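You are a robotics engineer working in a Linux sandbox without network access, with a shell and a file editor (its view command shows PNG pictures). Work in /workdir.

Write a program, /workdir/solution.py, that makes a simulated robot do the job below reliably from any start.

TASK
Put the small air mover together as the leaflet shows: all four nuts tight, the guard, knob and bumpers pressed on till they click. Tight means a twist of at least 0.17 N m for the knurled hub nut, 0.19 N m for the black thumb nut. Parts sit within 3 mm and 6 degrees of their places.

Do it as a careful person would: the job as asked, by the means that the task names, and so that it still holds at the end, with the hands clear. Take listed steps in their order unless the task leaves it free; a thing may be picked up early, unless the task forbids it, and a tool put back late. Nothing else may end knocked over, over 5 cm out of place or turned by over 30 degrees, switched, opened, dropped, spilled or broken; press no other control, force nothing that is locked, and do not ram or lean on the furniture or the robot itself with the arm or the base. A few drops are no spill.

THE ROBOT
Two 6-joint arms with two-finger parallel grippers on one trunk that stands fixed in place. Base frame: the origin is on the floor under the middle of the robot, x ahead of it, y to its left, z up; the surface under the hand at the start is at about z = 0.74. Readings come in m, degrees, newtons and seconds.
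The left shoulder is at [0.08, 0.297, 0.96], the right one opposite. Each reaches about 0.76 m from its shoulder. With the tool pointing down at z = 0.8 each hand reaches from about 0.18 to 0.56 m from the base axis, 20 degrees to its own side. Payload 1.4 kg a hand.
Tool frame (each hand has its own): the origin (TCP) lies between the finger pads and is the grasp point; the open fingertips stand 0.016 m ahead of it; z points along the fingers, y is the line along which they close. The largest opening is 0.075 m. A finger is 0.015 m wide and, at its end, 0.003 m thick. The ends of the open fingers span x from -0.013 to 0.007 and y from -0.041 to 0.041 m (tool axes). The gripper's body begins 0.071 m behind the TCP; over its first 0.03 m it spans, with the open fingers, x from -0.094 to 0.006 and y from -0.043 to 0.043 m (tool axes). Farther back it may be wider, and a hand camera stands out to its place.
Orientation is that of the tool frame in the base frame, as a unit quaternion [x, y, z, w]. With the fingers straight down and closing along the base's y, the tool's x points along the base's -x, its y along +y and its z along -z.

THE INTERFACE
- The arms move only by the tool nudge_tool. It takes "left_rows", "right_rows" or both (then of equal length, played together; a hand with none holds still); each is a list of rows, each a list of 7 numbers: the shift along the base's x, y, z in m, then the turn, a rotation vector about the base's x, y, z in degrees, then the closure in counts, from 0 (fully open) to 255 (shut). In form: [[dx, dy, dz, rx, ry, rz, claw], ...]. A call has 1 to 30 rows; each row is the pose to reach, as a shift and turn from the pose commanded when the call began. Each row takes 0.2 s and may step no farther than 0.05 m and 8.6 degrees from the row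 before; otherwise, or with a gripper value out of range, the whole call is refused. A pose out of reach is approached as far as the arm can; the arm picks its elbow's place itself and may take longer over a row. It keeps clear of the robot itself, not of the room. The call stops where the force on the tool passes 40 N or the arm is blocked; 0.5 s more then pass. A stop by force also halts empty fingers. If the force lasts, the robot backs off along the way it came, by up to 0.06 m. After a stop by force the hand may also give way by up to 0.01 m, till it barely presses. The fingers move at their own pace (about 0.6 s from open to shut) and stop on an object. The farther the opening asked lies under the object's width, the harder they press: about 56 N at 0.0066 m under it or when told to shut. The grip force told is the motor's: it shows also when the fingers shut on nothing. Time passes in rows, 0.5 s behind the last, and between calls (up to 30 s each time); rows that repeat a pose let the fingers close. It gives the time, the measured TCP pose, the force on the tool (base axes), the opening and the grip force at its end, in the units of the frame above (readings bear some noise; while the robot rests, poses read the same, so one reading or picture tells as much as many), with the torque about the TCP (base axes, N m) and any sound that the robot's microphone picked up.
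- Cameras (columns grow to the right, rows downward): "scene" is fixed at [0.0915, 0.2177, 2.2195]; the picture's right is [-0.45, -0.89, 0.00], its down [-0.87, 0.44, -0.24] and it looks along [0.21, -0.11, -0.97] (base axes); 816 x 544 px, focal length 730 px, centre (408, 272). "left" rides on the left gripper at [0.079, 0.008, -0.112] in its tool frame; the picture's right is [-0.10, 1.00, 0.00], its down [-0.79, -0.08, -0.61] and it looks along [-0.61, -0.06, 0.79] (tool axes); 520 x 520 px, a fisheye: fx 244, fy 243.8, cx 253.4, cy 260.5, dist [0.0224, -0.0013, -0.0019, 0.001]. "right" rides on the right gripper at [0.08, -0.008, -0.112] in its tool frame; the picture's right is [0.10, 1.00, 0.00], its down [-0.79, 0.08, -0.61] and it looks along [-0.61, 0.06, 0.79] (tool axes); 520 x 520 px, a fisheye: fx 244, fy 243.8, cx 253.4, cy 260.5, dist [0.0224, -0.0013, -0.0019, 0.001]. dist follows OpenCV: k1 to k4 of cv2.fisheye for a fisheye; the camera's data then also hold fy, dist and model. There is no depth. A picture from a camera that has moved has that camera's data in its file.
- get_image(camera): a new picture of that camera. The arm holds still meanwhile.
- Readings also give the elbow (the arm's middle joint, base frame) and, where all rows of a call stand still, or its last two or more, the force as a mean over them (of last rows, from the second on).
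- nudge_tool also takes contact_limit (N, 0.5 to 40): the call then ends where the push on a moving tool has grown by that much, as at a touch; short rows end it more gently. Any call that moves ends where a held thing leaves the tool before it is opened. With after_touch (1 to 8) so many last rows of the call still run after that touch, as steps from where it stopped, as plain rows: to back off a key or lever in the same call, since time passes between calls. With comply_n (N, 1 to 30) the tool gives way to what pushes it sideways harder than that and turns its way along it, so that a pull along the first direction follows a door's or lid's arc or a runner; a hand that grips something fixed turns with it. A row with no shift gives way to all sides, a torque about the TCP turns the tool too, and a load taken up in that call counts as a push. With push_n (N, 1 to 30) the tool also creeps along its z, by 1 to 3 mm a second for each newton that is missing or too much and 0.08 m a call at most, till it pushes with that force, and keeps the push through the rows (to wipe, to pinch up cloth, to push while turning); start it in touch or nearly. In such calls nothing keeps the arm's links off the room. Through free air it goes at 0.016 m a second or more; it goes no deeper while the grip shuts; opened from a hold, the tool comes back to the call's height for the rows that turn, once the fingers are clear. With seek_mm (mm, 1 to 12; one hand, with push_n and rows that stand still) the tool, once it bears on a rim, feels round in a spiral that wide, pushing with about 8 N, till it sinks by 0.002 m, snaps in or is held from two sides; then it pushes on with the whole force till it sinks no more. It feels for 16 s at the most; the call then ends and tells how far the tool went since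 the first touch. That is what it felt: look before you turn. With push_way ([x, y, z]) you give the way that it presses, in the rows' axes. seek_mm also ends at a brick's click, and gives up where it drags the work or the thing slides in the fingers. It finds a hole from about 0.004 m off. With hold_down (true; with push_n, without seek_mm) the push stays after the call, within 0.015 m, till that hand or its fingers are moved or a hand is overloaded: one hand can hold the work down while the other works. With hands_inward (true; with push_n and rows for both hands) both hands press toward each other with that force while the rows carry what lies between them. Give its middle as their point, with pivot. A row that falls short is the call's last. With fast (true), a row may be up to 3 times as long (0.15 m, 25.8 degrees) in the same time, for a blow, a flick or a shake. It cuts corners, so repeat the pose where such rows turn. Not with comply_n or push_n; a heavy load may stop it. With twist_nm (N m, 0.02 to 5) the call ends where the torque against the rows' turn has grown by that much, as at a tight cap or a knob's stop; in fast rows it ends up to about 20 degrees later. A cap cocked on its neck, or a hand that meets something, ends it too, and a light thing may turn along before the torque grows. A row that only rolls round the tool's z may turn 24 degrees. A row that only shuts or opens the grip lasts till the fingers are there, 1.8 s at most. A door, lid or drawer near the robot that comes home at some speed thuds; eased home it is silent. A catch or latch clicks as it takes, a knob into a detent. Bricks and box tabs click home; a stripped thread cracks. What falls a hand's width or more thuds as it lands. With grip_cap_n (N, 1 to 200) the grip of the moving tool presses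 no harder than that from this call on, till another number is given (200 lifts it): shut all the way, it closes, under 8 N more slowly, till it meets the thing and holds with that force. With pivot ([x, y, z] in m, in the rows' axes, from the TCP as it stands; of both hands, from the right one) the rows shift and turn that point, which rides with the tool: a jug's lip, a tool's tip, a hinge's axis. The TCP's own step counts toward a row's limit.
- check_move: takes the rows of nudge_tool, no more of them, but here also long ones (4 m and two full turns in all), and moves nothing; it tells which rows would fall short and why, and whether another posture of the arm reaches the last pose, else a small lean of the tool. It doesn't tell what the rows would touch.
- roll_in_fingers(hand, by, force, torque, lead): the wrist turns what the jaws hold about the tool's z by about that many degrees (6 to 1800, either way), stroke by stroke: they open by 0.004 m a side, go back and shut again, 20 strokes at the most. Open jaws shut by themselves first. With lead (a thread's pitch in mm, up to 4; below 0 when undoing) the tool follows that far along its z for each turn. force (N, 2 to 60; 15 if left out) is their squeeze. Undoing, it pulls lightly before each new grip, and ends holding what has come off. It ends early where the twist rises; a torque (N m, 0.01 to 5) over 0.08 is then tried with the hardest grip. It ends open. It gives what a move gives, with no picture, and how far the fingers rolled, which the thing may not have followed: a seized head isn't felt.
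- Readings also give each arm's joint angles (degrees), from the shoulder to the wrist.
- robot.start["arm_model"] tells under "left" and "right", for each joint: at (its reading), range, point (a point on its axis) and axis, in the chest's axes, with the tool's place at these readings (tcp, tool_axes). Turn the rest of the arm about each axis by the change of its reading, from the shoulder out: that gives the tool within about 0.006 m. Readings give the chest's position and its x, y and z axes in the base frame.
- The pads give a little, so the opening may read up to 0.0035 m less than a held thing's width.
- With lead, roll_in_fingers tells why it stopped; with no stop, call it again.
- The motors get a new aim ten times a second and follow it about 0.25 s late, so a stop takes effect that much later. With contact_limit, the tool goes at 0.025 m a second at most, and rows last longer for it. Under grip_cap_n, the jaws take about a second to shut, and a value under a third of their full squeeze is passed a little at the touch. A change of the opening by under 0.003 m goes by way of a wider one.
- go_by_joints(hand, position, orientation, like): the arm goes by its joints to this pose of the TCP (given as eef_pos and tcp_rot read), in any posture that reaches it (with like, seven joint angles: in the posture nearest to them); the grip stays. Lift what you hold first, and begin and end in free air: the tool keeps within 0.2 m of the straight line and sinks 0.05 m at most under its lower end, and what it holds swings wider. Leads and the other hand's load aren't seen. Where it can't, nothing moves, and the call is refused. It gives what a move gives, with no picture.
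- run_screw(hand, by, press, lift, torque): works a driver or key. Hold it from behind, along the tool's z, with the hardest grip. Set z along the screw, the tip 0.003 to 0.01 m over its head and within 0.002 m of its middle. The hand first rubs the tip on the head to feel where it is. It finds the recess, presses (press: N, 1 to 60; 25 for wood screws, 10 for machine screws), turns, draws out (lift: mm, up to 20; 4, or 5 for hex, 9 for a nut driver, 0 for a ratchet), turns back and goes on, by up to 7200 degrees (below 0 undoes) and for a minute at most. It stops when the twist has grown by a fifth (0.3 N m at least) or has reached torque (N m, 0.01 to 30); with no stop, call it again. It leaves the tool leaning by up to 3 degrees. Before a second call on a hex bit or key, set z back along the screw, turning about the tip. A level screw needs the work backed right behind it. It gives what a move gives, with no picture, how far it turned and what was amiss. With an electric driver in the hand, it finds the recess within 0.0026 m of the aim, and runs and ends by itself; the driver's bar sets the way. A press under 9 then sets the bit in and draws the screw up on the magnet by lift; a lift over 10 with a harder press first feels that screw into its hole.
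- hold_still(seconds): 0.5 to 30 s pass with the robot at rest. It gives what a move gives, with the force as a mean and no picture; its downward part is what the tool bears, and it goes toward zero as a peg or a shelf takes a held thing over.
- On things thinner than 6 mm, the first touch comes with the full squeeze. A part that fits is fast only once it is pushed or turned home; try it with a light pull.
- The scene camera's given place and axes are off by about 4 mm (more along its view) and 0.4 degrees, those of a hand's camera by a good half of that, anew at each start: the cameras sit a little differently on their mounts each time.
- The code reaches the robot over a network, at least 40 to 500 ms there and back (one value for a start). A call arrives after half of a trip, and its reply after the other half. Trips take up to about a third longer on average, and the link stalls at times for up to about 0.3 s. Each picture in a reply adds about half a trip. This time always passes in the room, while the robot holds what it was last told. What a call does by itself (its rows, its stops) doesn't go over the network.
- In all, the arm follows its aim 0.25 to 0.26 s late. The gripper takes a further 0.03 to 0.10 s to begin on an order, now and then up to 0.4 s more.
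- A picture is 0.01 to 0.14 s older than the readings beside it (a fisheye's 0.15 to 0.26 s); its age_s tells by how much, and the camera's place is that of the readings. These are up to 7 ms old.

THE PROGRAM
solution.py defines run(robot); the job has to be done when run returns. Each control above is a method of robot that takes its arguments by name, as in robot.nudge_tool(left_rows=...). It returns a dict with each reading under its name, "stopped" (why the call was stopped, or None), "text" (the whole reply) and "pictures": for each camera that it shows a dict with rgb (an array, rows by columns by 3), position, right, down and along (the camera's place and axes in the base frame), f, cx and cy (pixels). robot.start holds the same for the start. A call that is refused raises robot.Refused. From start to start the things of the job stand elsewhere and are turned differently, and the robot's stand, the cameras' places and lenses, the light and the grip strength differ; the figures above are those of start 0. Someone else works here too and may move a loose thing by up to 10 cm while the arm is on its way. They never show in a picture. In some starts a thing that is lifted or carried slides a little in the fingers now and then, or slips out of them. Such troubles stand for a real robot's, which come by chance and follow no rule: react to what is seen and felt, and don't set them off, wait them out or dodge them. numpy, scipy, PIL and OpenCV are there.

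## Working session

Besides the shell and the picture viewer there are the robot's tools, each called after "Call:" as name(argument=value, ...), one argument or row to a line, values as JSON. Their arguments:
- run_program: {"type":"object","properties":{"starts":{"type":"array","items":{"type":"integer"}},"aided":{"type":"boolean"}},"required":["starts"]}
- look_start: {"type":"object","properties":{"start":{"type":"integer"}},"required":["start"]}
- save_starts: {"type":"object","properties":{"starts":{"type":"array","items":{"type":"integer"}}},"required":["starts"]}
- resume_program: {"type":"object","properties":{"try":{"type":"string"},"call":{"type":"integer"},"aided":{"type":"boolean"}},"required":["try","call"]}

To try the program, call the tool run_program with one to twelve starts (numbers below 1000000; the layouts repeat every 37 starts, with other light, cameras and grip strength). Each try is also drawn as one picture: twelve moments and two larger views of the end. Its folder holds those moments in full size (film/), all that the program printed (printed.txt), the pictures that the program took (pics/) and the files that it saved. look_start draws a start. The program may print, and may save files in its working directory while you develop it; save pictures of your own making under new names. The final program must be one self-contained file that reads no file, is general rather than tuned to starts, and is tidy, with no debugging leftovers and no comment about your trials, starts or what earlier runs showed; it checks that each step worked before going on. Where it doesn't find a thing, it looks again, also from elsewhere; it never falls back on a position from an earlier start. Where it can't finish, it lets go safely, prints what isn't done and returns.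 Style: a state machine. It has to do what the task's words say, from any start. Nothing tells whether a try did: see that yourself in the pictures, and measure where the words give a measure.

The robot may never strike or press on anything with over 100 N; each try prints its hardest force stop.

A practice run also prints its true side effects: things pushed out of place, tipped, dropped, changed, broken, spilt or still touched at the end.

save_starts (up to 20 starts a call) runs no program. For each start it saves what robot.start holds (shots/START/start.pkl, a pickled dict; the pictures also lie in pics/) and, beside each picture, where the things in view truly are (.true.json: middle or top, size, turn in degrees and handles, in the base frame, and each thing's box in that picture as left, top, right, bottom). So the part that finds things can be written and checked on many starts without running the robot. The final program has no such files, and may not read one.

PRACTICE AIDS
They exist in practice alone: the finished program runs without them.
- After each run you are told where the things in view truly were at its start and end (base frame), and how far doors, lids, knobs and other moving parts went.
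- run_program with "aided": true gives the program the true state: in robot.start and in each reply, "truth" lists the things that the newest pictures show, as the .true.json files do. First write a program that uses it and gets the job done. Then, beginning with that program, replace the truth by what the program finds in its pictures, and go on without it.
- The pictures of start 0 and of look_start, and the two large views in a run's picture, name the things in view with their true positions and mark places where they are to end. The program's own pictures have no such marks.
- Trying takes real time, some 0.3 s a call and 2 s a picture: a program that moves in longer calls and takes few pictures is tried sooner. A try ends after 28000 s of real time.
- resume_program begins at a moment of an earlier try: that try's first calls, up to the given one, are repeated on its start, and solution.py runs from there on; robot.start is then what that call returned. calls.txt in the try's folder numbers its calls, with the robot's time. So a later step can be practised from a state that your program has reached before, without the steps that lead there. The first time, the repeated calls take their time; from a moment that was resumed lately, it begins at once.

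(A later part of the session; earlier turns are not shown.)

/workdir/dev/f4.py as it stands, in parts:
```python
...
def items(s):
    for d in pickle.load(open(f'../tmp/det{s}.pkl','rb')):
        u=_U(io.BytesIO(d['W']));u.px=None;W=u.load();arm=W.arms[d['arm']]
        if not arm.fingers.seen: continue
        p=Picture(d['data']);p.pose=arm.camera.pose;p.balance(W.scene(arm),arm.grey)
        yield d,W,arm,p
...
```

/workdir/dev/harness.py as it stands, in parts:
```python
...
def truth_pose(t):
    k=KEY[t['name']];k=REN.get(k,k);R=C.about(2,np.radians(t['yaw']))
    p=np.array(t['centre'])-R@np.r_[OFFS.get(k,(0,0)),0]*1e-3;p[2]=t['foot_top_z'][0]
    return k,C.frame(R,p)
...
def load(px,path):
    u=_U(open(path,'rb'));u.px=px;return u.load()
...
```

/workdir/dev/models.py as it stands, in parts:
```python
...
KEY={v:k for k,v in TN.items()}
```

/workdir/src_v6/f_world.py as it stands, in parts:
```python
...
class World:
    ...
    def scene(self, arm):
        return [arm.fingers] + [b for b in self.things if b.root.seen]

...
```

```bash
cd /workdir; cat src/h_states.py
```

```text
# ---------------------------------------------------------------- a part in the hand

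def hold_spread(part, slide, swing, tight):
    """The covariance of a held part, in the tool's frame: it is free along the pads, and tight across them."""
    M = lever(part.local[:3, 3] - PAD)
    P = spread([slide / 2, tight, slide / 2], [2 * tight, swing, 2 * tight])
    P[:3, :3] += np.outer(part.local[:3, 2], part.local[:3, 2]) * (slide * MM) ** 2
    if len(GRIPS[part.kind].lines) == len(LINES):
        P[3:, 3:] += np.outer(part.local[:3, 2], part.local[:3, 2]) * (swing * DEG) ** 2
    if part.kind == 'upper':
        P += spread([0, 0.2, 0], [swing, 0, swing / 1.5])
    return M @ P @ M.T


def attach(world, arm, part, hold):
    """Notes that the shut jaws have centred and squared the part."""
    local = inverse(arm.pose) @ part.pose
    spot = carried(hold, PAD[None])
    axis = local[:3, 2] * [1, 0, 1]
    R = turn(np.cross(local[:3, 2], axis / norm(axis))) @ local[:3, :3]
    if part.kind == 'grille':
        R = turn(np.cross(R @ hold[:3, 1], [0, 1, 0])) @ R
    part.local = frame(R, carried(local, spot)[0] * [1, 0, 1] - R @ spot[0])
    world.belief.reset(part, arm, arm.pose @ part.local, hold_spread(part, 1.5, 1.0, 0.3))
    arm.held, part.seen = part, True


def tool_for(arm, pose):
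    """The tool's pose that gives the held part this pose, or the nearest one that is as good."""
    part = arm.held
    off = yaw_of(part.pose) - yaw_of(pose)
    if part.kind in PERIOD:
        off -= wrapped(off, PERIOD[part.kind])
    return pose @ upright(0, 0, 0, off) @ inverse(part.local)


def levelled(pose, height):
    return upright(*pose[:2, 3], height, yaw_of(pose))


# ---------------------------------------------------------------- the job

State = enum.Enum('State', 'SURVEY CHOOSE SEARCH ARRANGE REACH GRASP DRAG CARRY ALIGN FEEL INSERT RELEASE SCREW '
                           'RECOVER FINISH')


class Assembly:
    """The state machine: each state does one step, checks it, and names the next state."""

    MOST_DRAGS, MOST_TROUBLES, MOST_LEGS = 4, 8, 30
    # The camera judges distance least well, so one attempt after another aims nearer or farther (mm).
    ATTEMPTS = (0, -2, 0, 2, -4, 0, -1, 4)

    def __init__(self, robot):
        self.robot, self.world = robot, World(robot)
        self.shell = self.world.first('lower')
        self.seats = [Seat(kind, self.world.first(base), upright(x * MM, y * MM, rest * MM), (entry - rest) * MM, fastening)
                      for kind, base, spots, rest, entry, fastening in LEAFLET for x, y in spots]
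        self.seat, self.leg, self.arm, self.wanted = self.seats[0], None, self.world.arms[0], None
        self.shell_goal, self.settled, self.drags, self.blocked_at = None, None, 0, None
        self.troubles, self.legs = collections.Counter(), collections.Counter()

    def run(self, state=State.SURVEY):
        while state is not None:
            state = self.step(state)

    def step(self, state):
        try:
            return getattr(self, state.name.lower())()
        except (Trouble, self.robot.Refused) as trouble:
            print(f'{self.seat.kind}, {state.name.lower()}: {trouble}')
            self.troubles[self.seat] += 1
            return State.RECOVER if self.troubles[self.seat] <= self.MOST_TROUBLES else State.FINISH

    def loose(self, kind):
        """The parts of this kind that are in sight and not yet on their seats."""
        seated = [seat.part for seat in self.seats]
        return [b for b in self.world.things if b.kind == kind and b.root.seen and b not in seated]

    def survey(self):
        world = self.world
        for arm, post in itertools.product(world.arms, LOOKOUTS):
            world.look_from(arm, post)
        for arm, post in itertools.product(world.arms, MORE_LOOKOUTS[:len(MORE_LOOKOUTS) // 2]):
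            if world.unseen():
                world.look_from(arm, post)
        world.widen_bounds()
        return State.CHOOSE

    def choose(self):
        """Decides what has to be done next for the first open step of the leaflet."""
        if all(seat.done for seat in self.seats):
            return State.FINISH
        seat = self.seat = next(seat for seat in self.seats if not seat.done)
        self.legs[seat] += 1
        if self.legs[seat] > self.MOST_LEGS:
            return State.FINISH
        if not self.shell.seen or not (seat.part or self.loose(seat.kind)):
            self.wanted = seat.kind if self.shell.seen else 'lower'
            return State.SEARCH
        if seat.part:
            return State.SCREW
        if self.settled is None or norm(self.settled - self.shell.place) > 0.04:
            return State.ARRANGE
        for part in sorted(self.loose(seat.kind), key=lambda b: norm(b.place - seat.pose[:3, 3])):
            self.leg = plan_leg(self.world, part, seat)
            if np.isfinite(self.leg.cost):
                return State.REACH
        raise Trouble('no hand can take the part to its seat')

    def search(self):
        """Looks for what is wanted from more and more places, beginning near where it was last."""
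        world = self.world
        missing = [b.root for b in world.things if b.kind == self.wanted and not b.root.seen]
        last = max((b.place for b in missing), key=lambda place: place[0])
        for arm in sorted(world.arms, key=lambda arm: norm(arm.root - last)):
            for post in sorted(LOOKOUTS + MORE_LOOKOUTS, key=lambda post: norm(arm.post(*post)[:3, 3] - last)):
                world.look_from(arm, post)
                if any(b.seen for b in missing):
                    world.widen_bounds()
                    return State.CARRY if self.arm.held else State.CHOOSE
        self.troubles[self.seat] += self.MOST_TROUBLES // 2
        raise Trouble(f'the {self.wanted} is not to be found')

    def arrange(self):
        """Brings the lower shell within easy reach of both hands, first putting aside what is in its way."""
        world = self.world
        if self.shell_goal is None:
            self.shell_goal = plan_shell(world, [seat for seat in self.seats if not seat.done])
        way = way_between(self.shell.pose, self.shell_goal)
        blockers = in_the_way(world, self.shell, way)
        legs = (plan_stop(world, b, hold_costs(world, b, b.pose, LIFT), taken=way)
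                for b in blockers + shut_off(world, self.shell, self.shell_goal))
        if not blockers and self.drags < self.MOST_DRAGS and norm(difference(way[-1], way[0])) > 0.01:
            legs = itertools.chain(legs, [plan_drag(world, self.shell_goal)])
        self.leg = next((leg for leg in legs if np.isfinite(leg.cost)), None)
        if self.leg:
            return State.REACH
        self.shell_goal, self.settled = None, self.shell.place
        return State.CHOOSE

    def reach(self):
        """Brings the open hand over the part and sees that the part is still as planned."""
        leg, arm = self.leg, self.leg.arm
        self.arm, planned = arm, leg.part.pose
        arm.open_to(leg.grip.opening)
        self.world.travel(arm, shifted(planned @ leg.hold, (leg.overlap + 0.02) * UP))
        self.world.look(arm)
        off = difference(leg.part.pose, planned)
        return State.GRASP if leg.part.root.seen and norm(off[:3]) < 0.008 and norm(off[3:]) < 10 * DEG else State.CHOOSE

    def grasp(self):
        leg, arm, part = self.leg, self.arm, self.leg.part
        if arm.steer(shifted(part.pose @ leg.hold, (leg.overlap + 0.008) * UP), part.pose @ leg.hold, speed=0.01):
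            raise Trouble('the fingers met something')
        self.world.look(arm)
        off = norm(difference(part.pose @ leg.hold, arm.pose)[:3])
        if not part.root.seen or off > 0.007:
            raise Trouble('the part is not between the fingers')
        if off > 0.002:
            arm.steer(part.pose @ leg.hold)
        arm.grip((leg.grip.width - 13) * MM, grip_cap_n=200)
        if not max(leg.grip.width - 5, 2) < arm.gap / MM < leg.grip.width + 3:
            self.world.belief.loosen(part, flat(3, 2))
            raise Trouble('the jaws did not shut on the part')
        if part is self.shell:
            return State.DRAG
        lift = LIFT + self.seat.gates[0] * (part.parent is not None and part.kind != 'grille')
        attach(self.world, arm, part, leg.hold)
        arm.shift(lift * UP, 0.01)
        return State.CARRY

    def drag(self):
        arm, shell, goal = self.arm, self.shell, self.leg.seat.pose
        self.drags, self.shell_goal = self.drags + 1, None
        hold = inverse(shell.pose) @ arm.pose
        if not arm.move(*(way_between(shell.pose, goal)[1:] @ hold), speed=0.01, rest=2):
            arm.move(nudged(goal @ hold, difference(goal @ hold, arm.pose)), speed=0.006, rest=2)
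        self.world.belief.reset(shell, None, levelled(arm.pose @ inverse(hold), TABLE), flat(6, 5))
        self.let_go(self.leg.grip.opening, 0.045)
        self.world.look(arm, Belief.WIDE)
        return State.CHOOSE

    def check_hold(self):
        if not self.arm.gripping:
            raise Trouble('the part has slipped from the fingers')

    def carry(self):
        """Takes the held part to over its seat, or to a free place if this hold does not serve there."""
        world, arm, part, seat = self.world, self.arm, self.arm.held, self.leg.seat
        self.check_hold()
        if seat.base and not self.shell.seen:
            self.wanted = 'lower'
            return State.SEARCH
        turns = upright(0, 0, 0, np.arange(0, 6.28, PERIOD.get(part.kind, 5 * DEG)))
        tools = seat.pose @ turns @ inverse(part.local)
        costs = tool_costs(world, arm, part, tools, seat.depth + LIFT)
        for tool in seat.failed_from:
            costs += 4 * np.exp(-norm(difference(tools, tool)[:, 3:]) / (50 * DEG))
        if not np.isfinite(costs.min()):
            self.leg.seat = self.spare_seat()
            return State.CARRY
        world.travel(arm, shifted(tools[costs.argmin()], (seat.depth + max(LIFT, 0.35 * part.shape.radius)) * UP))
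        self.check_hold()
        self.blocked_at = None
        return State.ALIGN

    def spare_seat(self):
        """A free place on the table for the held part."""
        arm, part = self.arm, self.arm.held
        poses = free_poses(self.world, part)
        if part.kind not in PERIOD:
            poses = (poses[:, None] @ upright(0, 0, 0, np.arange(0, 6.28, 45 * DEG))).reshape(-1, 4, 4)
        costs = tool_costs(self.world, arm, part, poses @ inverse(part.local), LIFT) + 3 * norm(poses[:, :3, 3] - part.place)
        if part.kind == 'grille' or not np.isfinite(costs).any():
            raise Trouble('this hold serves neither at the seat nor on the table')
        return Seat(part.kind, None, poses[costs.argmin()])

    def watch(self, slide, swing, first=False):
        """Looks at the held part, allowing that it has moved in the fingers by about so much (mm, degrees)."""
        world, part = self.world, self.arm.held
        self.check_hold()
        world.belief.loosen(part, hold_spread(part, slide, swing, 0.1))
        world.look(self.arm, Belief.WIDE if first else Belief.NARROW, World.SURE if first else World.HIDDEN)
        if part.match < World.SURE:
            world.belief.loosen(part, hold_spread(part, 3, 8, 0.2))
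            world.look(self.arm, Belief.WIDE, World.HIDDEN)
        if part.match < 0.3 and self.leg.seat.base:
            raise Trouble('the part does not show between the fingers as it should')

    def aim_offset(self):
        seat, away = self.leg.seat, (self.arm.held.place - self.arm.camera.place) * [1, 1, 0]
        return self.ATTEMPTS[seat.attempts % len(self.ATTEMPTS)] * MM * away / norm(away)

    def over_seat(self, height):
        """The tool's pose with the held part so high over its seat."""
        return shifted(tool_for(self.arm, self.leg.seat.pose), self.aim_offset() + height * UP)

    def misalignment(self):
        """How far the held part is out of line with its seat, as a share of what is good enough."""
        part, seat = self.arm.held, self.leg.seat
        lean, yaw = seat.skew(part)
        return max(norm((seat.miss(part) - self.aim_offset())[:2]) / 0.0015,
                   lean / min(3 * DEG, 0.003 / part.shape.radius), abs(yaw) / min(2 * DEG, 0.0012 / part.shape.radius))

    def align(self):
        """Lowers the part to just over its seat, looking and correcting until it lines up."""
        arm, part, seat = self.arm, self.arm.held, self.leg.seat
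        planned = seat.pose
        self.watch(1.5, 3, True)
        for gate in [gate for gate in seat.gates if gate == seat.depth or gate < seat.miss(part)[2]]:
            for _ in range(5):
                off = difference(seat.pose, planned)
                if seat.base and (not self.shell.seen or norm(off[:3]) > 0.015 or norm(off[3:]) > 10 * DEG):
                    return State.CARRY
                arm.steer(self.over_seat(max((seat.miss(part)[2] + gate + HOVER) / 2, gate + HOVER)), self.over_seat(gate + HOVER))
                if seat.base is None:
                    return State.INSERT
                self.watch(0.3, 0.7)
                if self.misalignment() < 1:
                    break
            if self.misalignment() > 2.5:
                raise Trouble('the part does not come in line with its seat')
        return State.FEEL if seat.fastening == 'screw' and self.blocked_at is None else State.INSERT

    def descend(self, aside=0.0):
        """Lowers the part into the mouth of its seat, or so far to one side of it."""
        poses = [self.over_seat(self.leg.seat.depth + height) for height in (HOVER / 2, -0.007)]
        self.arm.steer(*shifted(np.array(poses), aside * self.arm.pose[:3, 1]), speed=0.005)

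    def feel(self):
        """Sets a nut on its stud off centre, to learn how far down the hand gets when the nut does not go on."""
        self.descend(0.0055)
        self.blocked_at = self.arm.read[2, 3]
        self.lift_off(self.leg.seat.depth + HOVER)
        return State.ALIGN

    def insert(self):
        """Sets the part in, or presses it on; if it does not go home, it is lifted and lined up anew."""
        arm, seat = self.arm, self.leg.seat
        if seat.base is None:
            arm.steer(self.over_seat(-0.002))
            return State.RELEASE
        clicks = arm.clicks
        self.descend()
        if self.press_home(clicks) if seat.fastening == 'press' else self.has_entered() and self.set_home():
            return State.RELEASE
        seat.attempts += 1
        if seat.attempts % 4 == 0:
            seat.failed_from += (arm.pose,)
            raise Trouble('the part does not go home on its seat')
        self.lift_off(seat.depth + HOVER)
        return State.ALIGN

    def press_home(self, clicks):
        """Presses step by step until there has been one click more."""
        for _ in range(6):
            if self.arm.clicks == clicks and self.arm.told('wrist_force')[2] < 20:
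                self.arm.shift(-0.003 * UP, 0.004, 1)
        return self.arm.clicks > clicks

    def has_entered(self):
        arm, seat = self.arm, self.leg.seat
        if seat.fastening != 'screw':
            return seat.miss(arm.held)[2] < seat.depth - 0.0035
        self.blocked_at = max(self.blocked_at, arm.read[2, 3])
        return arm.read[2, 3] < self.blocked_at - 0.002

    def set_home(self):
        """Lowers a part that has passed the mouth of its seat the rest of the way, and sees that it got there."""
        arm, part, seat = self.arm, self.arm.held, self.leg.seat
        for beyond in (0.003, 0.004):
            arm.shift(-max(seat.miss(part)[2] + beyond, 0) * UP, 0.006, 1)
            self.watch(0.5, 1)
            if not 0.003 < seat.miss(part)[2] < 0.006:
                break
        return seat.miss(part)[2] < 0.003 and norm(seat.miss(part)[:2]) < 0.005

    def lift_off(self, height):
        arm = self.arm
        arm.ease()
        arm.shift(max(height - self.leg.seat.miss(arm.held)[2], HOVER) * UP, 0.008, 1)

    def let_go(self, gap, lift):
        """Takes the push off the hand, opens it and lifts it."""
        arm = self.arm
        arm.ease()
        arm.grip(gap, grip_cap_n=200)
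        arm.held = None
        arm.shift(lift * UP, 0.012, 1)

    def release(self):
        """Lets go of the part and sees that it stays where it was put."""
        world, arm, part, seat = self.world, self.arm, self.arm.held, self.leg.seat
        self.check_hold()
        pose = levelled(part.pose, seat.pose[2, 3])
        world.belief.reset(part, seat.base, pose, spread([1, 1, 2], [1, 1, 2]) if seat.base else flat(2, 2))
        world.belief.loosen(self.shell, flat(1, 0.5))
        self.let_go(self.leg.grip.opening, self.leg.overlap + 0.02)
        world.look(arm)
        if seat.base is None:
            return State.CHOOSE
        if self.shell.seen and part.match < 0.3:
            world.lose(part)
            raise Trouble('the part has not stayed on its seat')
        if norm(seat.miss(part)) > 0.0045 or max(np.abs(seat.skew(part))) > 6 * DEG:
            if seat.fastening != 'press':
                world.belief.loosen(part, spread(3, 3))
                raise Trouble('the part sits askew')
            print(f'The {part.kind} has clicked on, but seems to sit askew.')
        world.belief.reset(part, seat.base, levelled(part.pose, seat.pose[2, 3]), spread(0.4, 0.3))
        seat.part, seat.done = part, seat.fastening != 'screw'
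        return State.CHOOSE

    def screw(self):
        """Runs a nut down with light, quick strokes and tightens it with the full grip."""
        world, seat, nut = self.world, self.seat, self.seat.part
        grip, (length, pitch) = GRIPS[nut.kind], THREADS[nut.kind]
        arm, tilt, first, last = plan_strokes(world, nut, shifted(seat.pose, -length * UP))
        self.arm = arm

        def sunk():
            return min(length, pitch * seat.turned / 360)

        def tools(lines):
            return shifted(seat.pose, -sunk() * UP) @ hold_pose(grip, tilt, 90, lines)

        def line():
            x, y, _ = arm.pose[:3, 1] @ seat.pose[:3, :3]
            return (first + last) / 2 + wrapped(np.arctan2(-y, -x) / DEG - (first + last) / 2, 360)

        def swing(end, step, sink=0.0, **options):
            start, count = line(), int(abs(end - line()) / step) + 1
            share = np.arange(1, count + 1) / count
            poses = shifted(tools(start + (end - start) * share), -sink * np.outer(share, UP))
            return arm.play(arm.reading_for(poses), 1, fast=bool(step > 6), **options), start - line()

        def stroke(end, step, squeeze, twist):
            """Turns the nut; returns whether it held against this twist."""
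            arm.grip(0, grip_cap_n=squeeze)
            if abs(arm.gap / MM - grip.width + 1) > 3.5:
                raise Trouble('the jaws did not shut on the nut')
            stopped, angle = swing(end, step, 0.0015, twist_nm=twist)
            seat.turned += angle
            arm.grip(grip.opening)
            nut.local = levelled(nut.local, seat.local[2, 3] - sunk())
            return 'torque' in (stopped or '')

        def centre():
            world.belief.loosen(self.shell, flat(1.5, 1))
            world.look(arm)
            off = norm(difference(tools(first), arm.pose)[:2])
            if not self.shell.seen or off > 0.012:
                raise Trouble('the shell has moved')
            if norm(difference(tools(first), arm.pose)[:3]) > 0.0015:
                arm.steer(tools(first))

        arm.open_to(grip.opening)
        world.travel(arm, shifted(tools(first), 0.028 * UP))
        centre()
        quick, snug = 20 - 12 * np.sin(tilt), False
        for count in itertools.count():
            if count % 3 == 0:
                centre()
            if not snug:
                snug = stroke(last, quick, 15, 0.15)
            elif stroke(max(last, first - 70), 3, 200, 0.27) and seat.turned > 0.6 * 360 * length / pitch:
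                break
            else:
                snug = False
            swing(first, quick)
            if seat.turned > 2 * 360 * length / pitch or count > 100:
                seat.turned = 0.0
                raise Trouble('the nut does not come tight')
        arm.shift(0.03 * UP, 0.012, 1)
        nut.local = levelled(nut.local, seat.local[2, 3] - length)
        world.belief.loosen(nut, spread([0, 0, 2], 0))
        world.belief.loosen(self.shell, flat(1.5, 1))
        world.look(arm)
        seat.done = True
        return State.CHOOSE

    def recover(self):
        """Backs the hand out of the trouble; a part that is still held is tried again, or put down and gripped anew."""
        arm = self.arm
        if arm.held and not arm.gripping:
            self.world.lose(arm.held)
            arm.held = None
        if arm.held:
            self.lift_off(self.leg.seat.gates[0] + 0.015)
            if self.troubles[self.seat] % 2 == 0 and arm.held.kind != 'grille':
                self.leg.seat = self.spare_seat()
            return State.CARRY
        self.let_go(arm.gap + 0.013, 0.04)
        self.world.look(arm, Belief.WIDE)
        return State.CHOOSE

    def finish(self):
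        """Puts down what is still held, takes the hands away and tells what is left undone."""
        arm = self.arm
        with contextlib.suppress(Trouble, self.robot.Refused):
            if arm.held:
                self.leg.seat = self.spare_seat()
                self.carry()
                self.align()
                self.insert()
                self.release()
        for arm in self.world.arms:
            with contextlib.suppress(Trouble, self.robot.Refused):
                self.world.park(arm)
        left = [seat.kind + ' (not tight)' * bool(seat.part) for seat in self.seats if not seat.done]
        print('Not done: ' + ', '.join(left) if left else 'The air mover is assembled.')


def run(robot):
    Assembly(robot).run()
```

```bash
cd /workdir; cat dev/ed.py dev/full_dev.py dev/build.py; cat dev/harness.py; ls dev
```

```text
def sub(p,pairs):
    p='/workdir/'+p;s=open(p).read()
    for a,b in pairs:
        assert s.count(a)==1,(p,a,s.count(a))
        s=s.replace(a,b)
    open(p,'w').write(s)
def between(p,a,b,new):
    p='/workdir/'+p;s=open(p).read();i=s.index(a);j=s.index(b,i);open(p,'w').write(s[:i]+new+s[j:])
import sys;sys.path.insert(0,'/workdir/dev')
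from harness import *
def main(px):
    A=Dev(px);A.skip=True;A.limit=2300;A.run()
run=wrap(main,0,True)
import glob
src=''.join(open(f).read() for f in sorted(glob.glob('/workdir/src/[a-z]_*.py')))
open('/workdir/dev/core.py','w').write(src.rstrip()+'\n')
import sys,os,time,pickle,json,traceback
import numpy as np,cv2
import core as C
from models import KEY
np.set_printoptions(precision=2,suppress=True,linewidth=200)
C.Shape.shiny=False
OFFS={'lower':(22.5,-24.3),'upper':(22.2,-9.3),'motor':(0,10.3)}
REN={'cap':'capacitor','hubnut':'hub nut'}
def truth_pose(t):
    k=KEY[t['name']];k=REN.get(k,k);R=C.about(2,np.radians(t['yaw']))
    p=np.array(t['centre'])-R@np.r_[OFFS.get(k,(0,0)),0]*1e-3;p[2]=t['foot_top_z'][0]
    return k,C.frame(R,p)
class Proxy:
    def __init__(s,robot,n=0):
        s.robot=robot;s.start=robot.start;s.Refused=robot.Refused;s.n=n;s.log=[];s.truth=robot.start.get('truth');s.t0=time.time();s.last=robot.start
        s.f=open('log.pkl','wb');pickle.dump(dict(n=n,name='start',r=robot.start),s.f)
    def __getattr__(s,name):
        if name.startswith('__'): raise AttributeError(name)
        def f(**k):
            r=getattr(s.robot,name)(**k);s.n+=1
            pickle.dump(dict(n=s.n,name=name,args=k,r=r),s.f);s.f.flush()
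            if r.get('truth'): s.truth=r['truth']
            if 'clock' in r and 'left_eef_pos' in r:
                s.last=r
                h=k.get('hand') or ('left' if 'left_rows' in k else 'right')
                rows=k.get(h+'_rows');o={a:(np.round(b,3).tolist() if isinstance(b,(list,float)) else b) for a,b in k.items() if not a.endswith('rows')}
                d=f"{len(rows)}r {np.array(rows[-1][:3])*1e3} {np.linalg.norm(rows[-1][3:6]):.0f}d c{rows[-1][6]}" if rows else name
                extra=[l for l in r['text'].split('\n') if l and not l.startswith(('left','right','clock','chest','truth','{','[','  ')) and 'truth' not in l and 'stops so far' not in l]
                print(f"  #{s.n} t{r['clock']:.0f} {h[0]} {d} {o or ''} -> {np.array(r[h+'_eef_pos'])*1e3} F{np.array(r[h+'_wrist_force'])} Mz{r[h+'_wrist_torque'][2]} g{r[h+'_finger_gap']*1e3:.1f}/{r[h+'_grip_force']:.0f} {'STOP '+str(r['stopped']) if r['stopped'] else ''} {' | '.join(extra)[:400]}",flush=True)
            return r
        return f
def overlay(p,bodies,k=2):
    im=cv2.resize(np.clip(p.rgb,0,255).astype(np.uint8)[:,:,::-1],None,fx=k,fy=k,interpolation=cv2.INTER_CUBIC)
    for b in bodies:
        pts,px,nr,st=p.edges(b,bodies)
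        if not len(pts): continue
        y,w=C.matched(*p.peaks(px,nr,st,3,*[True][:b.shape.shiny]),np.zeros(len(px)),.8)
        for q,ww in zip(px,w): cv2.circle(im,tuple(np.round(((q+.5)*k-.5)*8).astype(int)),7,(0,255,0) if ww>.5 else (255,0,255),-1,cv2.LINE_AA,3)
    return im
def hook(px,overlays=True):
    os.makedirs('ov',exist_ok=True);look=C.World.look
    def f(self,arm,*a,**k):
        p=look(self,arm,*a,**k)
        print(f"  #{px.n} look {arm.name[0]}",' '.join(f"{b.kind[:3]}{'*' if b is arm.held else ''}{b.match:.2f}/{b.shown}" for b in [arm.fingers]+self.things if b.shown>=6 and (b.match<.6 or b.kind in('lower','fingers') or b.parent is not None or C.norm(b.place-arm.pose[:3,3])<.1)),flush=True)
        if overlays: cv2.imwrite(f'ov/{px.n:03d}.jpg',overlay(p,[arm.fingers]+self.things))
        return p
    C.World.look=f
class _P(pickle.Pickler):
    def persistent_id(s,o):
        if isinstance(o,Proxy): return 'robot'
        if isinstance(o,C.Shape):
            if o is C.CASING: return 'casing'
            for k,v in C.SHAPES.items():
                if v is o: return k
class _U(pickle.Unpickler):
    def persistent_load(s,i): return s.px if i=='robot' else C.CASING if i=='casing' else C.SHAPES[i]
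def snap(px,obj,label=''):
    os.makedirs('snap',exist_ok=True)
    with open(f'snap/{px.n:04d}.pkl','wb') as f: _P(f).dump(obj)
def load(px,path):
    u=_U(open(path,'rb'));u.px=px;return u.load()
def show_truth(px,kinds=None):
    th=[(t,*truth_pose(t)) for t in px.truth or [] if t['name'] in KEY]
    low=[T for t,k,T in th if k=='lower']
    if not low: return
    L=low[0];out=[f"lower {L[:3,3]*1e3} yaw {np.degrees(C.yaw_of(L)):.0f}"]
    for t,k,T in th:
        X=C.inverse(L)@T
        if k!='lower' and C.norm(X[:2,3])<.15 and (kinds is None or k in kinds): out.append(f"{k} {X[:3,3]*1e3} yaw{np.degrees(C.yaw_of(X)):.0f} tilt{t['tilt']}")
    print('  TRUTH',' ; '.join(out),flush=True)
def wrap(main,n=0,overlays=True):
    def run(robot):
        keep=sys.stdout;sys.stdout=open('out.txt','w');px=Proxy(robot,n);hook(px,overlays)
        try: main(px)
        except Exception: traceback.print_exc(file=sys.stdout)
        print(f'END calls {px.n} real {time.time()-px.t0:.0f} cpu {time.process_time():.0f}');sys.stdout.flush();sys.stdout=keep
        print(''.join(open('out.txt').readlines()[-3:])[-600:])
    return run
def readlog(p):
    f=open(p,'rb');L=[]
    while True:
        try: L.append(pickle.load(f))
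        except (EOFError,pickle.UnpicklingError): return L
class Replay:
    class Refused(Exception): pass
    def __init__(s,folder,n=None):
        s.L=readlog(f'/workdir/runs/{folder}/log.pkl');s.k=0 if n is None else [e['n'] for e in s.L].index(n);s.start=s.L[s.k]['r']
    def __getattr__(s,name):
        if name.startswith('__'): raise AttributeError(name)
        def f(**k):
            s.k+=1;e=s.L[s.k]
            assert e['name']==name,(e['n'],e['name'],name)
            return e['r']
        return f

def start_no():
    import re
    m=re.search(r'start(\d+)',os.getcwd());return int(m.group(1)) if m else -1
def true_of(px,body):
    c=[truth_pose(t)+(t,) for t in px.truth or [] if t['name'] in KEY];c=[(C.norm(T[:3,3]-body.place),T,t) for k,T,t in c if k==body.kind]
    return min(c,key=lambda c:c[0])[1:] if c else (None,None)
class Dev(C.Assembly):
    limit=1e9;skip=False
    def has_entered(s):
        s.zz=s.arm.read[2,3];return super().has_entered()
    def step(s,state):
        px=s.robot;S=C.State
        if state in(S.CHOOSE,S.ALIGN,S.SCREW): snap(px,(s,state))
        if px.last['clock']>s.limit and state==S.CHOOSE: print('@ LIMIT');return S.FINISH
        before=s.troubles[s.seat];seat=s.seat;n0=px.n;t0=px.last['clock'];c0=time.process_time()
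        new=super().step(state)
        l=s.leg;txt=''
        if state==S.SURVEY: txt=f"unseen {[b.kind for b in s.world.unseen()]} bounds {s.world.bounds.ravel()}"
        elif new==S.REACH: txt=f"{l.part.kind} {l.arm.name[0]}{np.degrees(np.arccos(-l.hold[2,2])):.0f} cost {l.cost:.1f} from {l.part.place[:2]} to {'seat' if l.seat.base else l.seat.pose[:2,3]} dyaw {np.degrees(C.wrapped(C.yaw_of(l.seat.pose)-C.yaw_of(l.part.pose))):.0f}"
        elif state==S.GRASP: txt=f"gap {s.arm.gap*1e3:.1f}"
        elif state==S.DRAG: d=C.difference(s.shell.pose,l.seat.pose);txt=f"off {d[:2]*1e3} {np.degrees(d[5]):.0f} seen {s.shell.seen} m{s.shell.match:.2f}"
        elif state in(S.ALIGN,S.FEEL,S.INSERT,S.RELEASE): txt=f"miss {l.seat.miss(l.part)*1e3} skew {np.degrees(l.seat.skew(l.part))} m{l.part.match:.2f}/{l.part.shown}"
        elif state==S.SCREW: txt=f"turned {seat.turned:.0f} z {seat.miss(seat.part)[2]*1e3:.1f} m{seat.part.match:.2f}"
        if state==S.INSERT and seat.fastening=='screw' and l.seat.base: txt+=f' deeper {(s.blocked_at-s.zz)*1e3:.1f}'
        if state in(S.RELEASE,S.SCREW):
            p=seat.part if state==S.SCREW else l.part;T,t=true_of(px,p);L,_=true_of(px,s.shell)
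            if T is not None and L is not None: X=C.inverse(L)@T;txt+=f" TRUE {X[:3,3]*1e3} yaw {np.degrees(C.yaw_of(X)):.0f} tilt {t['tilt']}"
        bad=s.troubles[seat]>before
        print(f"@ {n0}-{px.n} t{t0:.0f}+{px.last['clock']-t0:.0f} cpu{time.process_time()-c0:.0f} {s.seat.kind} {state.name}{' BAD' if bad else ''} {txt}",flush=True)
        if s.skip and new==S.FINISH and state!=S.FINISH and not all(x.done for x in s.seats) and seat.kind not in('mount','motor','impeller','upper'):
            print('@ SKIP',seat.kind)
            if s.arm.held:
                s.troubles[seat]=0
                try: s.recover()
                except C.Trouble: pass
                s.finish()
                if s.arm.held: return None
            else: s.let_go(s.arm.gap+.013,.04)
            seat.done=True;return S.CHOOSE
        return new
__pycache__
b1.py
b2.py
ba.pkl
ba.py
build.py
c.sh
cal.py
cal2.py
core.py
core_017.py
core_v1.py
crop.py
cu.py
dbg.py
det.py
e1.py
e2.py
ed.py
ev.py
exp.py
f1.py
f2.py
f3.py
f4.py
f5.py
fb.py
fr.py
fr2.py
fr3.py
full_dev.py
g1.py
g2.py
g3.py
g4.py
gr.py
harness.py
ins.py
k.pkl
kin0.py
kn.py
kn2.py
kn3.py
kn4.py
knob.pkl
lib.py
m1.py
maps.py
models.py
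mont.py
nh.py
ortho.py
plan_test.py
plt.py
raw.py
reach.py
rp.py
s.sh
sheet.py
sl.py
st.py
t1.py
t10.py
t11.py
t12.py
t13.py
t14.py
t2.py
t20.py
t21.py
t22.py
t23.py
t24.py
t25.py
t26.py
t27.py
t28.py
t29.py
t3.py
t30.py
t31.py
t4.py
t5.py
t6.py
t7.py
t8.py
t9.py
tl.py
tr.py
tr2.py
vis.py
w13.py
```

```bash
cd /workdir/dev; export OMP_NUM_THREADS=1 OPENBLAS_NUM_THREADS=1; cat ins.py | head -40; cat f4.py | head -50; python - <<'E'
import glob,json,numpy as np
from harness import *
far={}
for f in glob.glob('../shots/*/pics/*scene.true.json')+glob.glob('../shots/*/*scene.true.json'):
    d=json.load(open(f)); d=d if isinstance(d,list) else d.get('things',d)
    for t in d:
        if t['name'] in KEY:
            k,T=truth_pose(t);r=min(np.hypot(T[0,3]-.06,T[1,3]-s*.3) for s in(1,-1));far.setdefault(k,[]).append(r)
for k,v in far.items(): print(k,len(v),np.round(np.sort(v)[-3:],3))
E
```

```text
import sys,glob,re,os,collections
import numpy as np
rows=[]
for run in sys.argv[1:]:
  for d in sorted(glob.glob(f'/workdir/runs/{run}_start*')):
    L=open(d+'/out.txt').read().split('\n')
    calls={}
    for l in L:
        m=re.match(r'\s+#(\d+) t\d+ ([lr]) (\d+)r \[(.*?)\].*-> \[(.*?)\] F\[(.*?)\]',l)
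        if m: calls[int(m[1])]=(m[2],np.array(m[4].split(),float),np.array(m[5].split(),float),np.array(m[6].split(),float))
    S=[re.match(r'@ (\d+)-(\d+) \S+ \S+ (.*?) ([A-Z]+)( BAD)? ?(.*)',l) for l in L];S=[m for m in S if m]
    for i,m in enumerate(S[:-1]):
        if m[4]!='INSERT' or int(m[2])-int(m[1])<2: continue
        a=int(m[1]);ok=S[i+1][4]=='RELEASE'
        prev=[n for n in calls if n<=a][-2:]
        last=calls[prev[1]][2]-calls[prev[0]][2]
        dn=calls[a+1][2]-calls[prev[1]][2]
        first=S[i-2][4] in('CARRY','FEEL')
        rows.append((m[3],first,ok,last,dn,calls[a+1][3]-calls[prev[1]][3],calls[a+1][1],calls[a+1][3],d[-11:],a))
for kind in sorted({r[0] for r in rows}):
    R=[r for r in rows if r[0]==kind and r[1]]
    for name,sel in(('down',[r for r in R if r[3][2]<-3]),('flat',[r for r in R if r[3][2]>=-3])):
        print(kind,name,sum(r[2] for r in sel),'/',len(sel),end='   ')
    A=[r for r in rows if r[0]==kind]
    print('| Fz ok',np.percentile([r[7][2] for r in A if r[2]],[0,50,90,100]).round(1),'bad',np.percentile([r[7][2] for r in A if not r[2]] or [0],[0,10,50,100]).round(1))
from harness import *
from harness import _U
from core import *
import sys,io
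def items(s):
    for d in pickle.load(open(f'../tmp/det{s}.pkl','rb')):
        u=_U(io.BytesIO(d['W']));u.px=None;W=u.load();arm=W.arms[d['arm']]
        if not arm.fingers.seen: continue
        p=Picture(d['data']);p.pose=arm.camera.pose;p.balance(W.scene(arm),arm.grey)
        yield d,W,arm,p
def job(a):
    s,kind=a;out=[]
    for d,W,arm,p in items(s):
        tr=[T for k,T in d['truth'] if k==('grille' if kind=='stand' else kind)];tr=[upright(*T[:2,3],TABLE,yaw_of(T)) for T in tr]
        bs=[b for b in W.things if b.kind==kind]
        for b in bs: W.belief.reset(b,None,upright(-FAR,0,TABLE),flat(1,1));b.seen=False
        sv=W.belief.saved();t0=time.process_time();W.find(arm,p,list(bs));dt=time.process_time()-t0;got=[b.place.copy() for b in bs if b.seen];gy=yaw_of(bs[0].pose);W.belief.restore(sv)
        for g in got:
            if min(norm(T[:2,3]-g[:2]) for T in tr)>.025: out.append(dict(s=s,n=d['n'],false=g))
        for T in tr:
            p.pose=arm.camera.pose;px=p.project(T[:3,3]+[0,0,.02]);dist=norm(T[:3,3]-p.pose[:3,3]);ok=any(norm(T[:2,3]-g[:2])<.025 for g in got)
            if not(dist<.44 and norm(px-260)<235): continue
            b=bs[0];ch=Chart(p,W.scene(arm),kind,0);cells=ch.blobs(8);ds=[norm(ch.points[tuple(c)][:2]-T[:2,3]) for c in cells]
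            rank=[(i,round(x*1e3)) for i,x in enumerate(ds) if x<.04]
            W.belief.reset(b,None,T,flat(30,12));b.seen=True;g=W.group(b);sc=W.scene(arm)
            c0=colour_errors(p,g,sc);W.belief.fit(p,arm.camera,g,sc,Belief.WIDE,.5);m,sh=joint_match(g);c1=colour_errors(p,g,sc);need=1050*sum(x.shape.radius for x in g)
            im=None
            if not ok:
                im=overlay(p,sc,3);im=cv2.getRectSubPix(im,(250,250),tuple(map(float,px*3)))[::-1,::-1].copy();cv2.putText(im,f"{s} {d['n']}",(3,14),0,.5,(0,255,255),1)
            out.append(dict(s=s,n=d['n'],k=d['k'],ok=ok,dist=dist,rank=rank,c0=c0,m=m,sh=sh,need=need,c1=c1,moved=norm(b.place-T[:3,3]),im=im,dt=dt,dy=wrapped(gy-yaw_of(T),PERIOD.get(kind,1e-9))))
            W.belief.restore(sv)
    return out
if __name__=='__main__':
    from multiprocessing import Pool
    kind=sys.argv[1];SS=[0,1,2,3,6,8,10,12,13,15,18,19]
    R=sum(Pool(2).map(job,[(s,kind) for s in SS],1),[]);pickle.dump(R,open(f'../tmp/f4_{kind}.pkl','wb'))
    print('false',sum('false' in r for r in R));R=[r for r in R if 'false' not in r]
    print(' '.join(f"{s}:"+''.join('.Y'[r['ok']] for r in R if r['s']==s) for s in SS),'cpu',np.mean([r['dt'] for r in R]))
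    bad=[r for r in R if not r['ok'] and r['sh']>r['need']*.8]
    print('yaw err',[round(np.degrees(r['dy'])) for r in R if r['ok']])
    if len(sys.argv)>2:
      for r in bad[:30]: print(f"{r['s']} #{r['n']} d{r['dist']:.2f} {r['rank']} c0{r['c0']} m{r['m']:.2f}/{r['sh']}>{r['need']:.0f} c1{r['c1']} mv{r['moved']*1e3:.0f}")
    ims=[r['im'] for r in bad[:24]]
    if ims: ims+=[ims[0]*0]*(-len(ims)%6);cv2.imwrite('../v/a.png',np.vstack([np.hstack(ims[i:i+6]) for i in range(0,len(ims),6)]))
lower 20 [0.59 0.59 0.63]
mount 58 [0.6  0.61 0.67]
motor 20 [0.43 0.44 0.48]
impeller 20 [0.59 0.6  0.63]
capacitor 20 [0.63 0.68 0.71]
grille 20 [0.64 0.65 0.67]
upper 20 [0.64 0.64 0.65]
hub nut 20 [0.46 0.47 0.48]
guard 20 [0.51 0.54 0.58]
knob 20 [0.58 0.59 0.67]
nut 60 [0.61 0.63 0.67]
bumper 22 [0.55 0.59 0.61]
```

```bash
cd /workdir/dev; export OMP_NUM_THREADS=1 OPENBLAS_NUM_THREADS=1; python ins.py 018 2>&1 | cut -c1-220 | tail -40; cat ev.py | head -60
```

```text
bumper down 11 / 13   bumper flat 6 / 10   | Fz ok [ 0.3  2.2  7.1 15.4] bad [ 0.   1.6  3.4 18.5]
capacitor down 6 / 6   capacitor flat 5 / 5   | Fz ok [0.8 1.5 2.3 2.6] bad [0. 0. 0. 0.]
grille down 6 / 11   grille flat 1 / 11   | Fz ok [0.  1.7 2.3 2.6] bad [ 0.6  1.4  2.4 12. ]
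guard down 2 / 2   guard flat 2 / 2   | Fz ok [1.5 2.1 3.2 3.4] bad [0. 0. 0. 0.]
hub nut down 1 / 1   hub nut flat 7 / 13   | Fz ok [0.7 2.9 5.1 8.8] bad [ 5.6  7.2  9.8 13.3]
impeller down 9 / 9   impeller flat 2 / 2   | Fz ok [0.3 1.8 2.1 2.2] bad [0. 0. 0. 0.]
knob down 5 / 5   knob flat 6 / 6   | Fz ok [0.7 1.9 6.2 9.4] bad [0. 0. 0. 0.]
motor down 5 / 5   motor flat 6 / 7   | Fz ok [-2.  -1.4  1.   1.4] bad [11.2 11.6 13.1 13.7]
mount down 18 / 22   mount flat 8 / 13   | Fz ok [1.  1.9 3.1 8.8] bad [ 2.   3.4 10.1 13. ]
nut down 3 / 3   nut flat 18 / 22   | Fz ok [0.1 2.6 5.5 8. ] bad [ 0.7  1.3  3.5 12.1]
upper down 7 / 7   upper flat 1 / 1   | Fz ok [-0.8 -0.3  0.   0. ] bad [0. 0. 0. 0.]
# replays the looks of first ALIGN states and compares the estimate with the truth
import sys,glob,re,os,collections,io,contextlib
from harness import *
def cases(runs):
    for d in sorted(sum([glob.glob(f'/workdir/runs/{r}_start*') for r in runs],[])):
        S=re.findall(r'@ (\d+)-(\d+) \S+ \S+ (.*?) ([A-Z]+)( BAD)? ?(.*)',open(d+'/out.txt').read())
        todo=[(int(a),int(b),k) for i,(a,b,k,st,bad,txt) in enumerate(S) if st=='ALIGN' and S[i-1][3]=='CARRY' and S[i-2][3]=='GRASP' and int(b)-int(a)>2]
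        yield d,todo
class Fake:
    Refused=Exception
    def get_image(s,camera): return s.e['r']
def build(runs):
    out=[]
    for d,todo in cases(runs):
        L={e['n']:e for e in readlog(d+'/log.pkl')}
        for a,b,k in todo:
            out.append((d,a,k));pickle.dump([L[n] for n in range(a+1,min(b,a+5)+1)],open(f'/workdir/tmp/ev/{d.split("/")[-1]}_{a}.pkl','wb'))
    pickle.dump(out,open('/workdir/tmp/ev/index.pkl','wb'))
def one(c,prep=None):
    d,a,k=c;f=Fake();A,_=load(f,f'{d}/snap/{a:04d}.pkl');arm=A.arm;part=arm.held;seat=A.leg.seat
    if seat.base is None: return None
    if prep: prep(A)
    first=True;prev=None;rows=[]
    for e in pickle.load(open(f'/workdir/tmp/ev/{d.split("/")[-1]}_{a}.pkl','rb')):
        if e['name']=='nudge_tool': arm.reply=e['r'];arm.update(arm.told_pose());prev=None;continue
        if prev: continue
        f.e=prev=e
        try: A.watch(*((1.5,3,True) if first else (.3,.7)))
        except C.Trouble: pass
        first=False
        tr=[(t,*truth_pose(t)) for t in e['r'].get('truth') or [] if t['name'] in KEY]
        me=[(C.norm(np.array(t['centre'])-part.place),t) for t,kk,T in tr if kk==part.kind];low=[T for t,kk,T in tr if kk=='lower']
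        if not me or not low or min(me,key=lambda x:x[0])[0]>.06: continue
        t=min(me,key=lambda x:x[0])[1]
        mid=np.r_[OFFS.get(part.kind,(0,0)),t['size'][2]*500 if 0 else (part.shape.high[2]+part.shape.low[2])*500]*1e-3
        est=C.carried(C.inverse(A.shell.pose)@part.pose,mid[None])[0];true=C.carried(C.inverse(low[0]),np.array([t['centre']]))[0]
        err=A.shell.pose[:3,:3]@(true-est)*1e3
        away=(part.place-arm.camera.place)[:2];away/=C.norm(away)
        rows.append([err[:2]@away,err[:2]@[-away[1],away[0]],err[2],np.degrees(seat.skew(part)[0]),t['tilt'],part.match])
    return (c,np.array(rows)) if rows else None
def report(res):
    for k in sorted({r[0][2] for r in res}):
        X=np.array([r[1][-1] for r in res if r[0][2]==k]);F=np.array([r[1][0] for r in res if r[0][2]==k])
        print(k.ljust(9),str(len(X)).rjust(3),'mean',X[:,:3].mean(0),'sd',X[:,:3].std(0),'first lean est rms %.1f max %.1f true rms %.1f match %.2f'%(np.sqrt((F[:,3]**2).mean()),F[:,3].max(),np.sqrt((F[:,4]**2).mean()),X[:,5].mean()))
def evaluate(kinds,prep=None,step=1):
    idx=[c for c in pickle.load(open('/workdir/tmp/ev/index.pkl','rb')) if c[2] in kinds][::step]
    res=[r for r in (one(c,prep) for c in idx) if r];report(res);return res
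if __name__=='__main__':
    os.makedirs('/workdir/tmp/ev',exist_ok=True);build(['018','017'])
```

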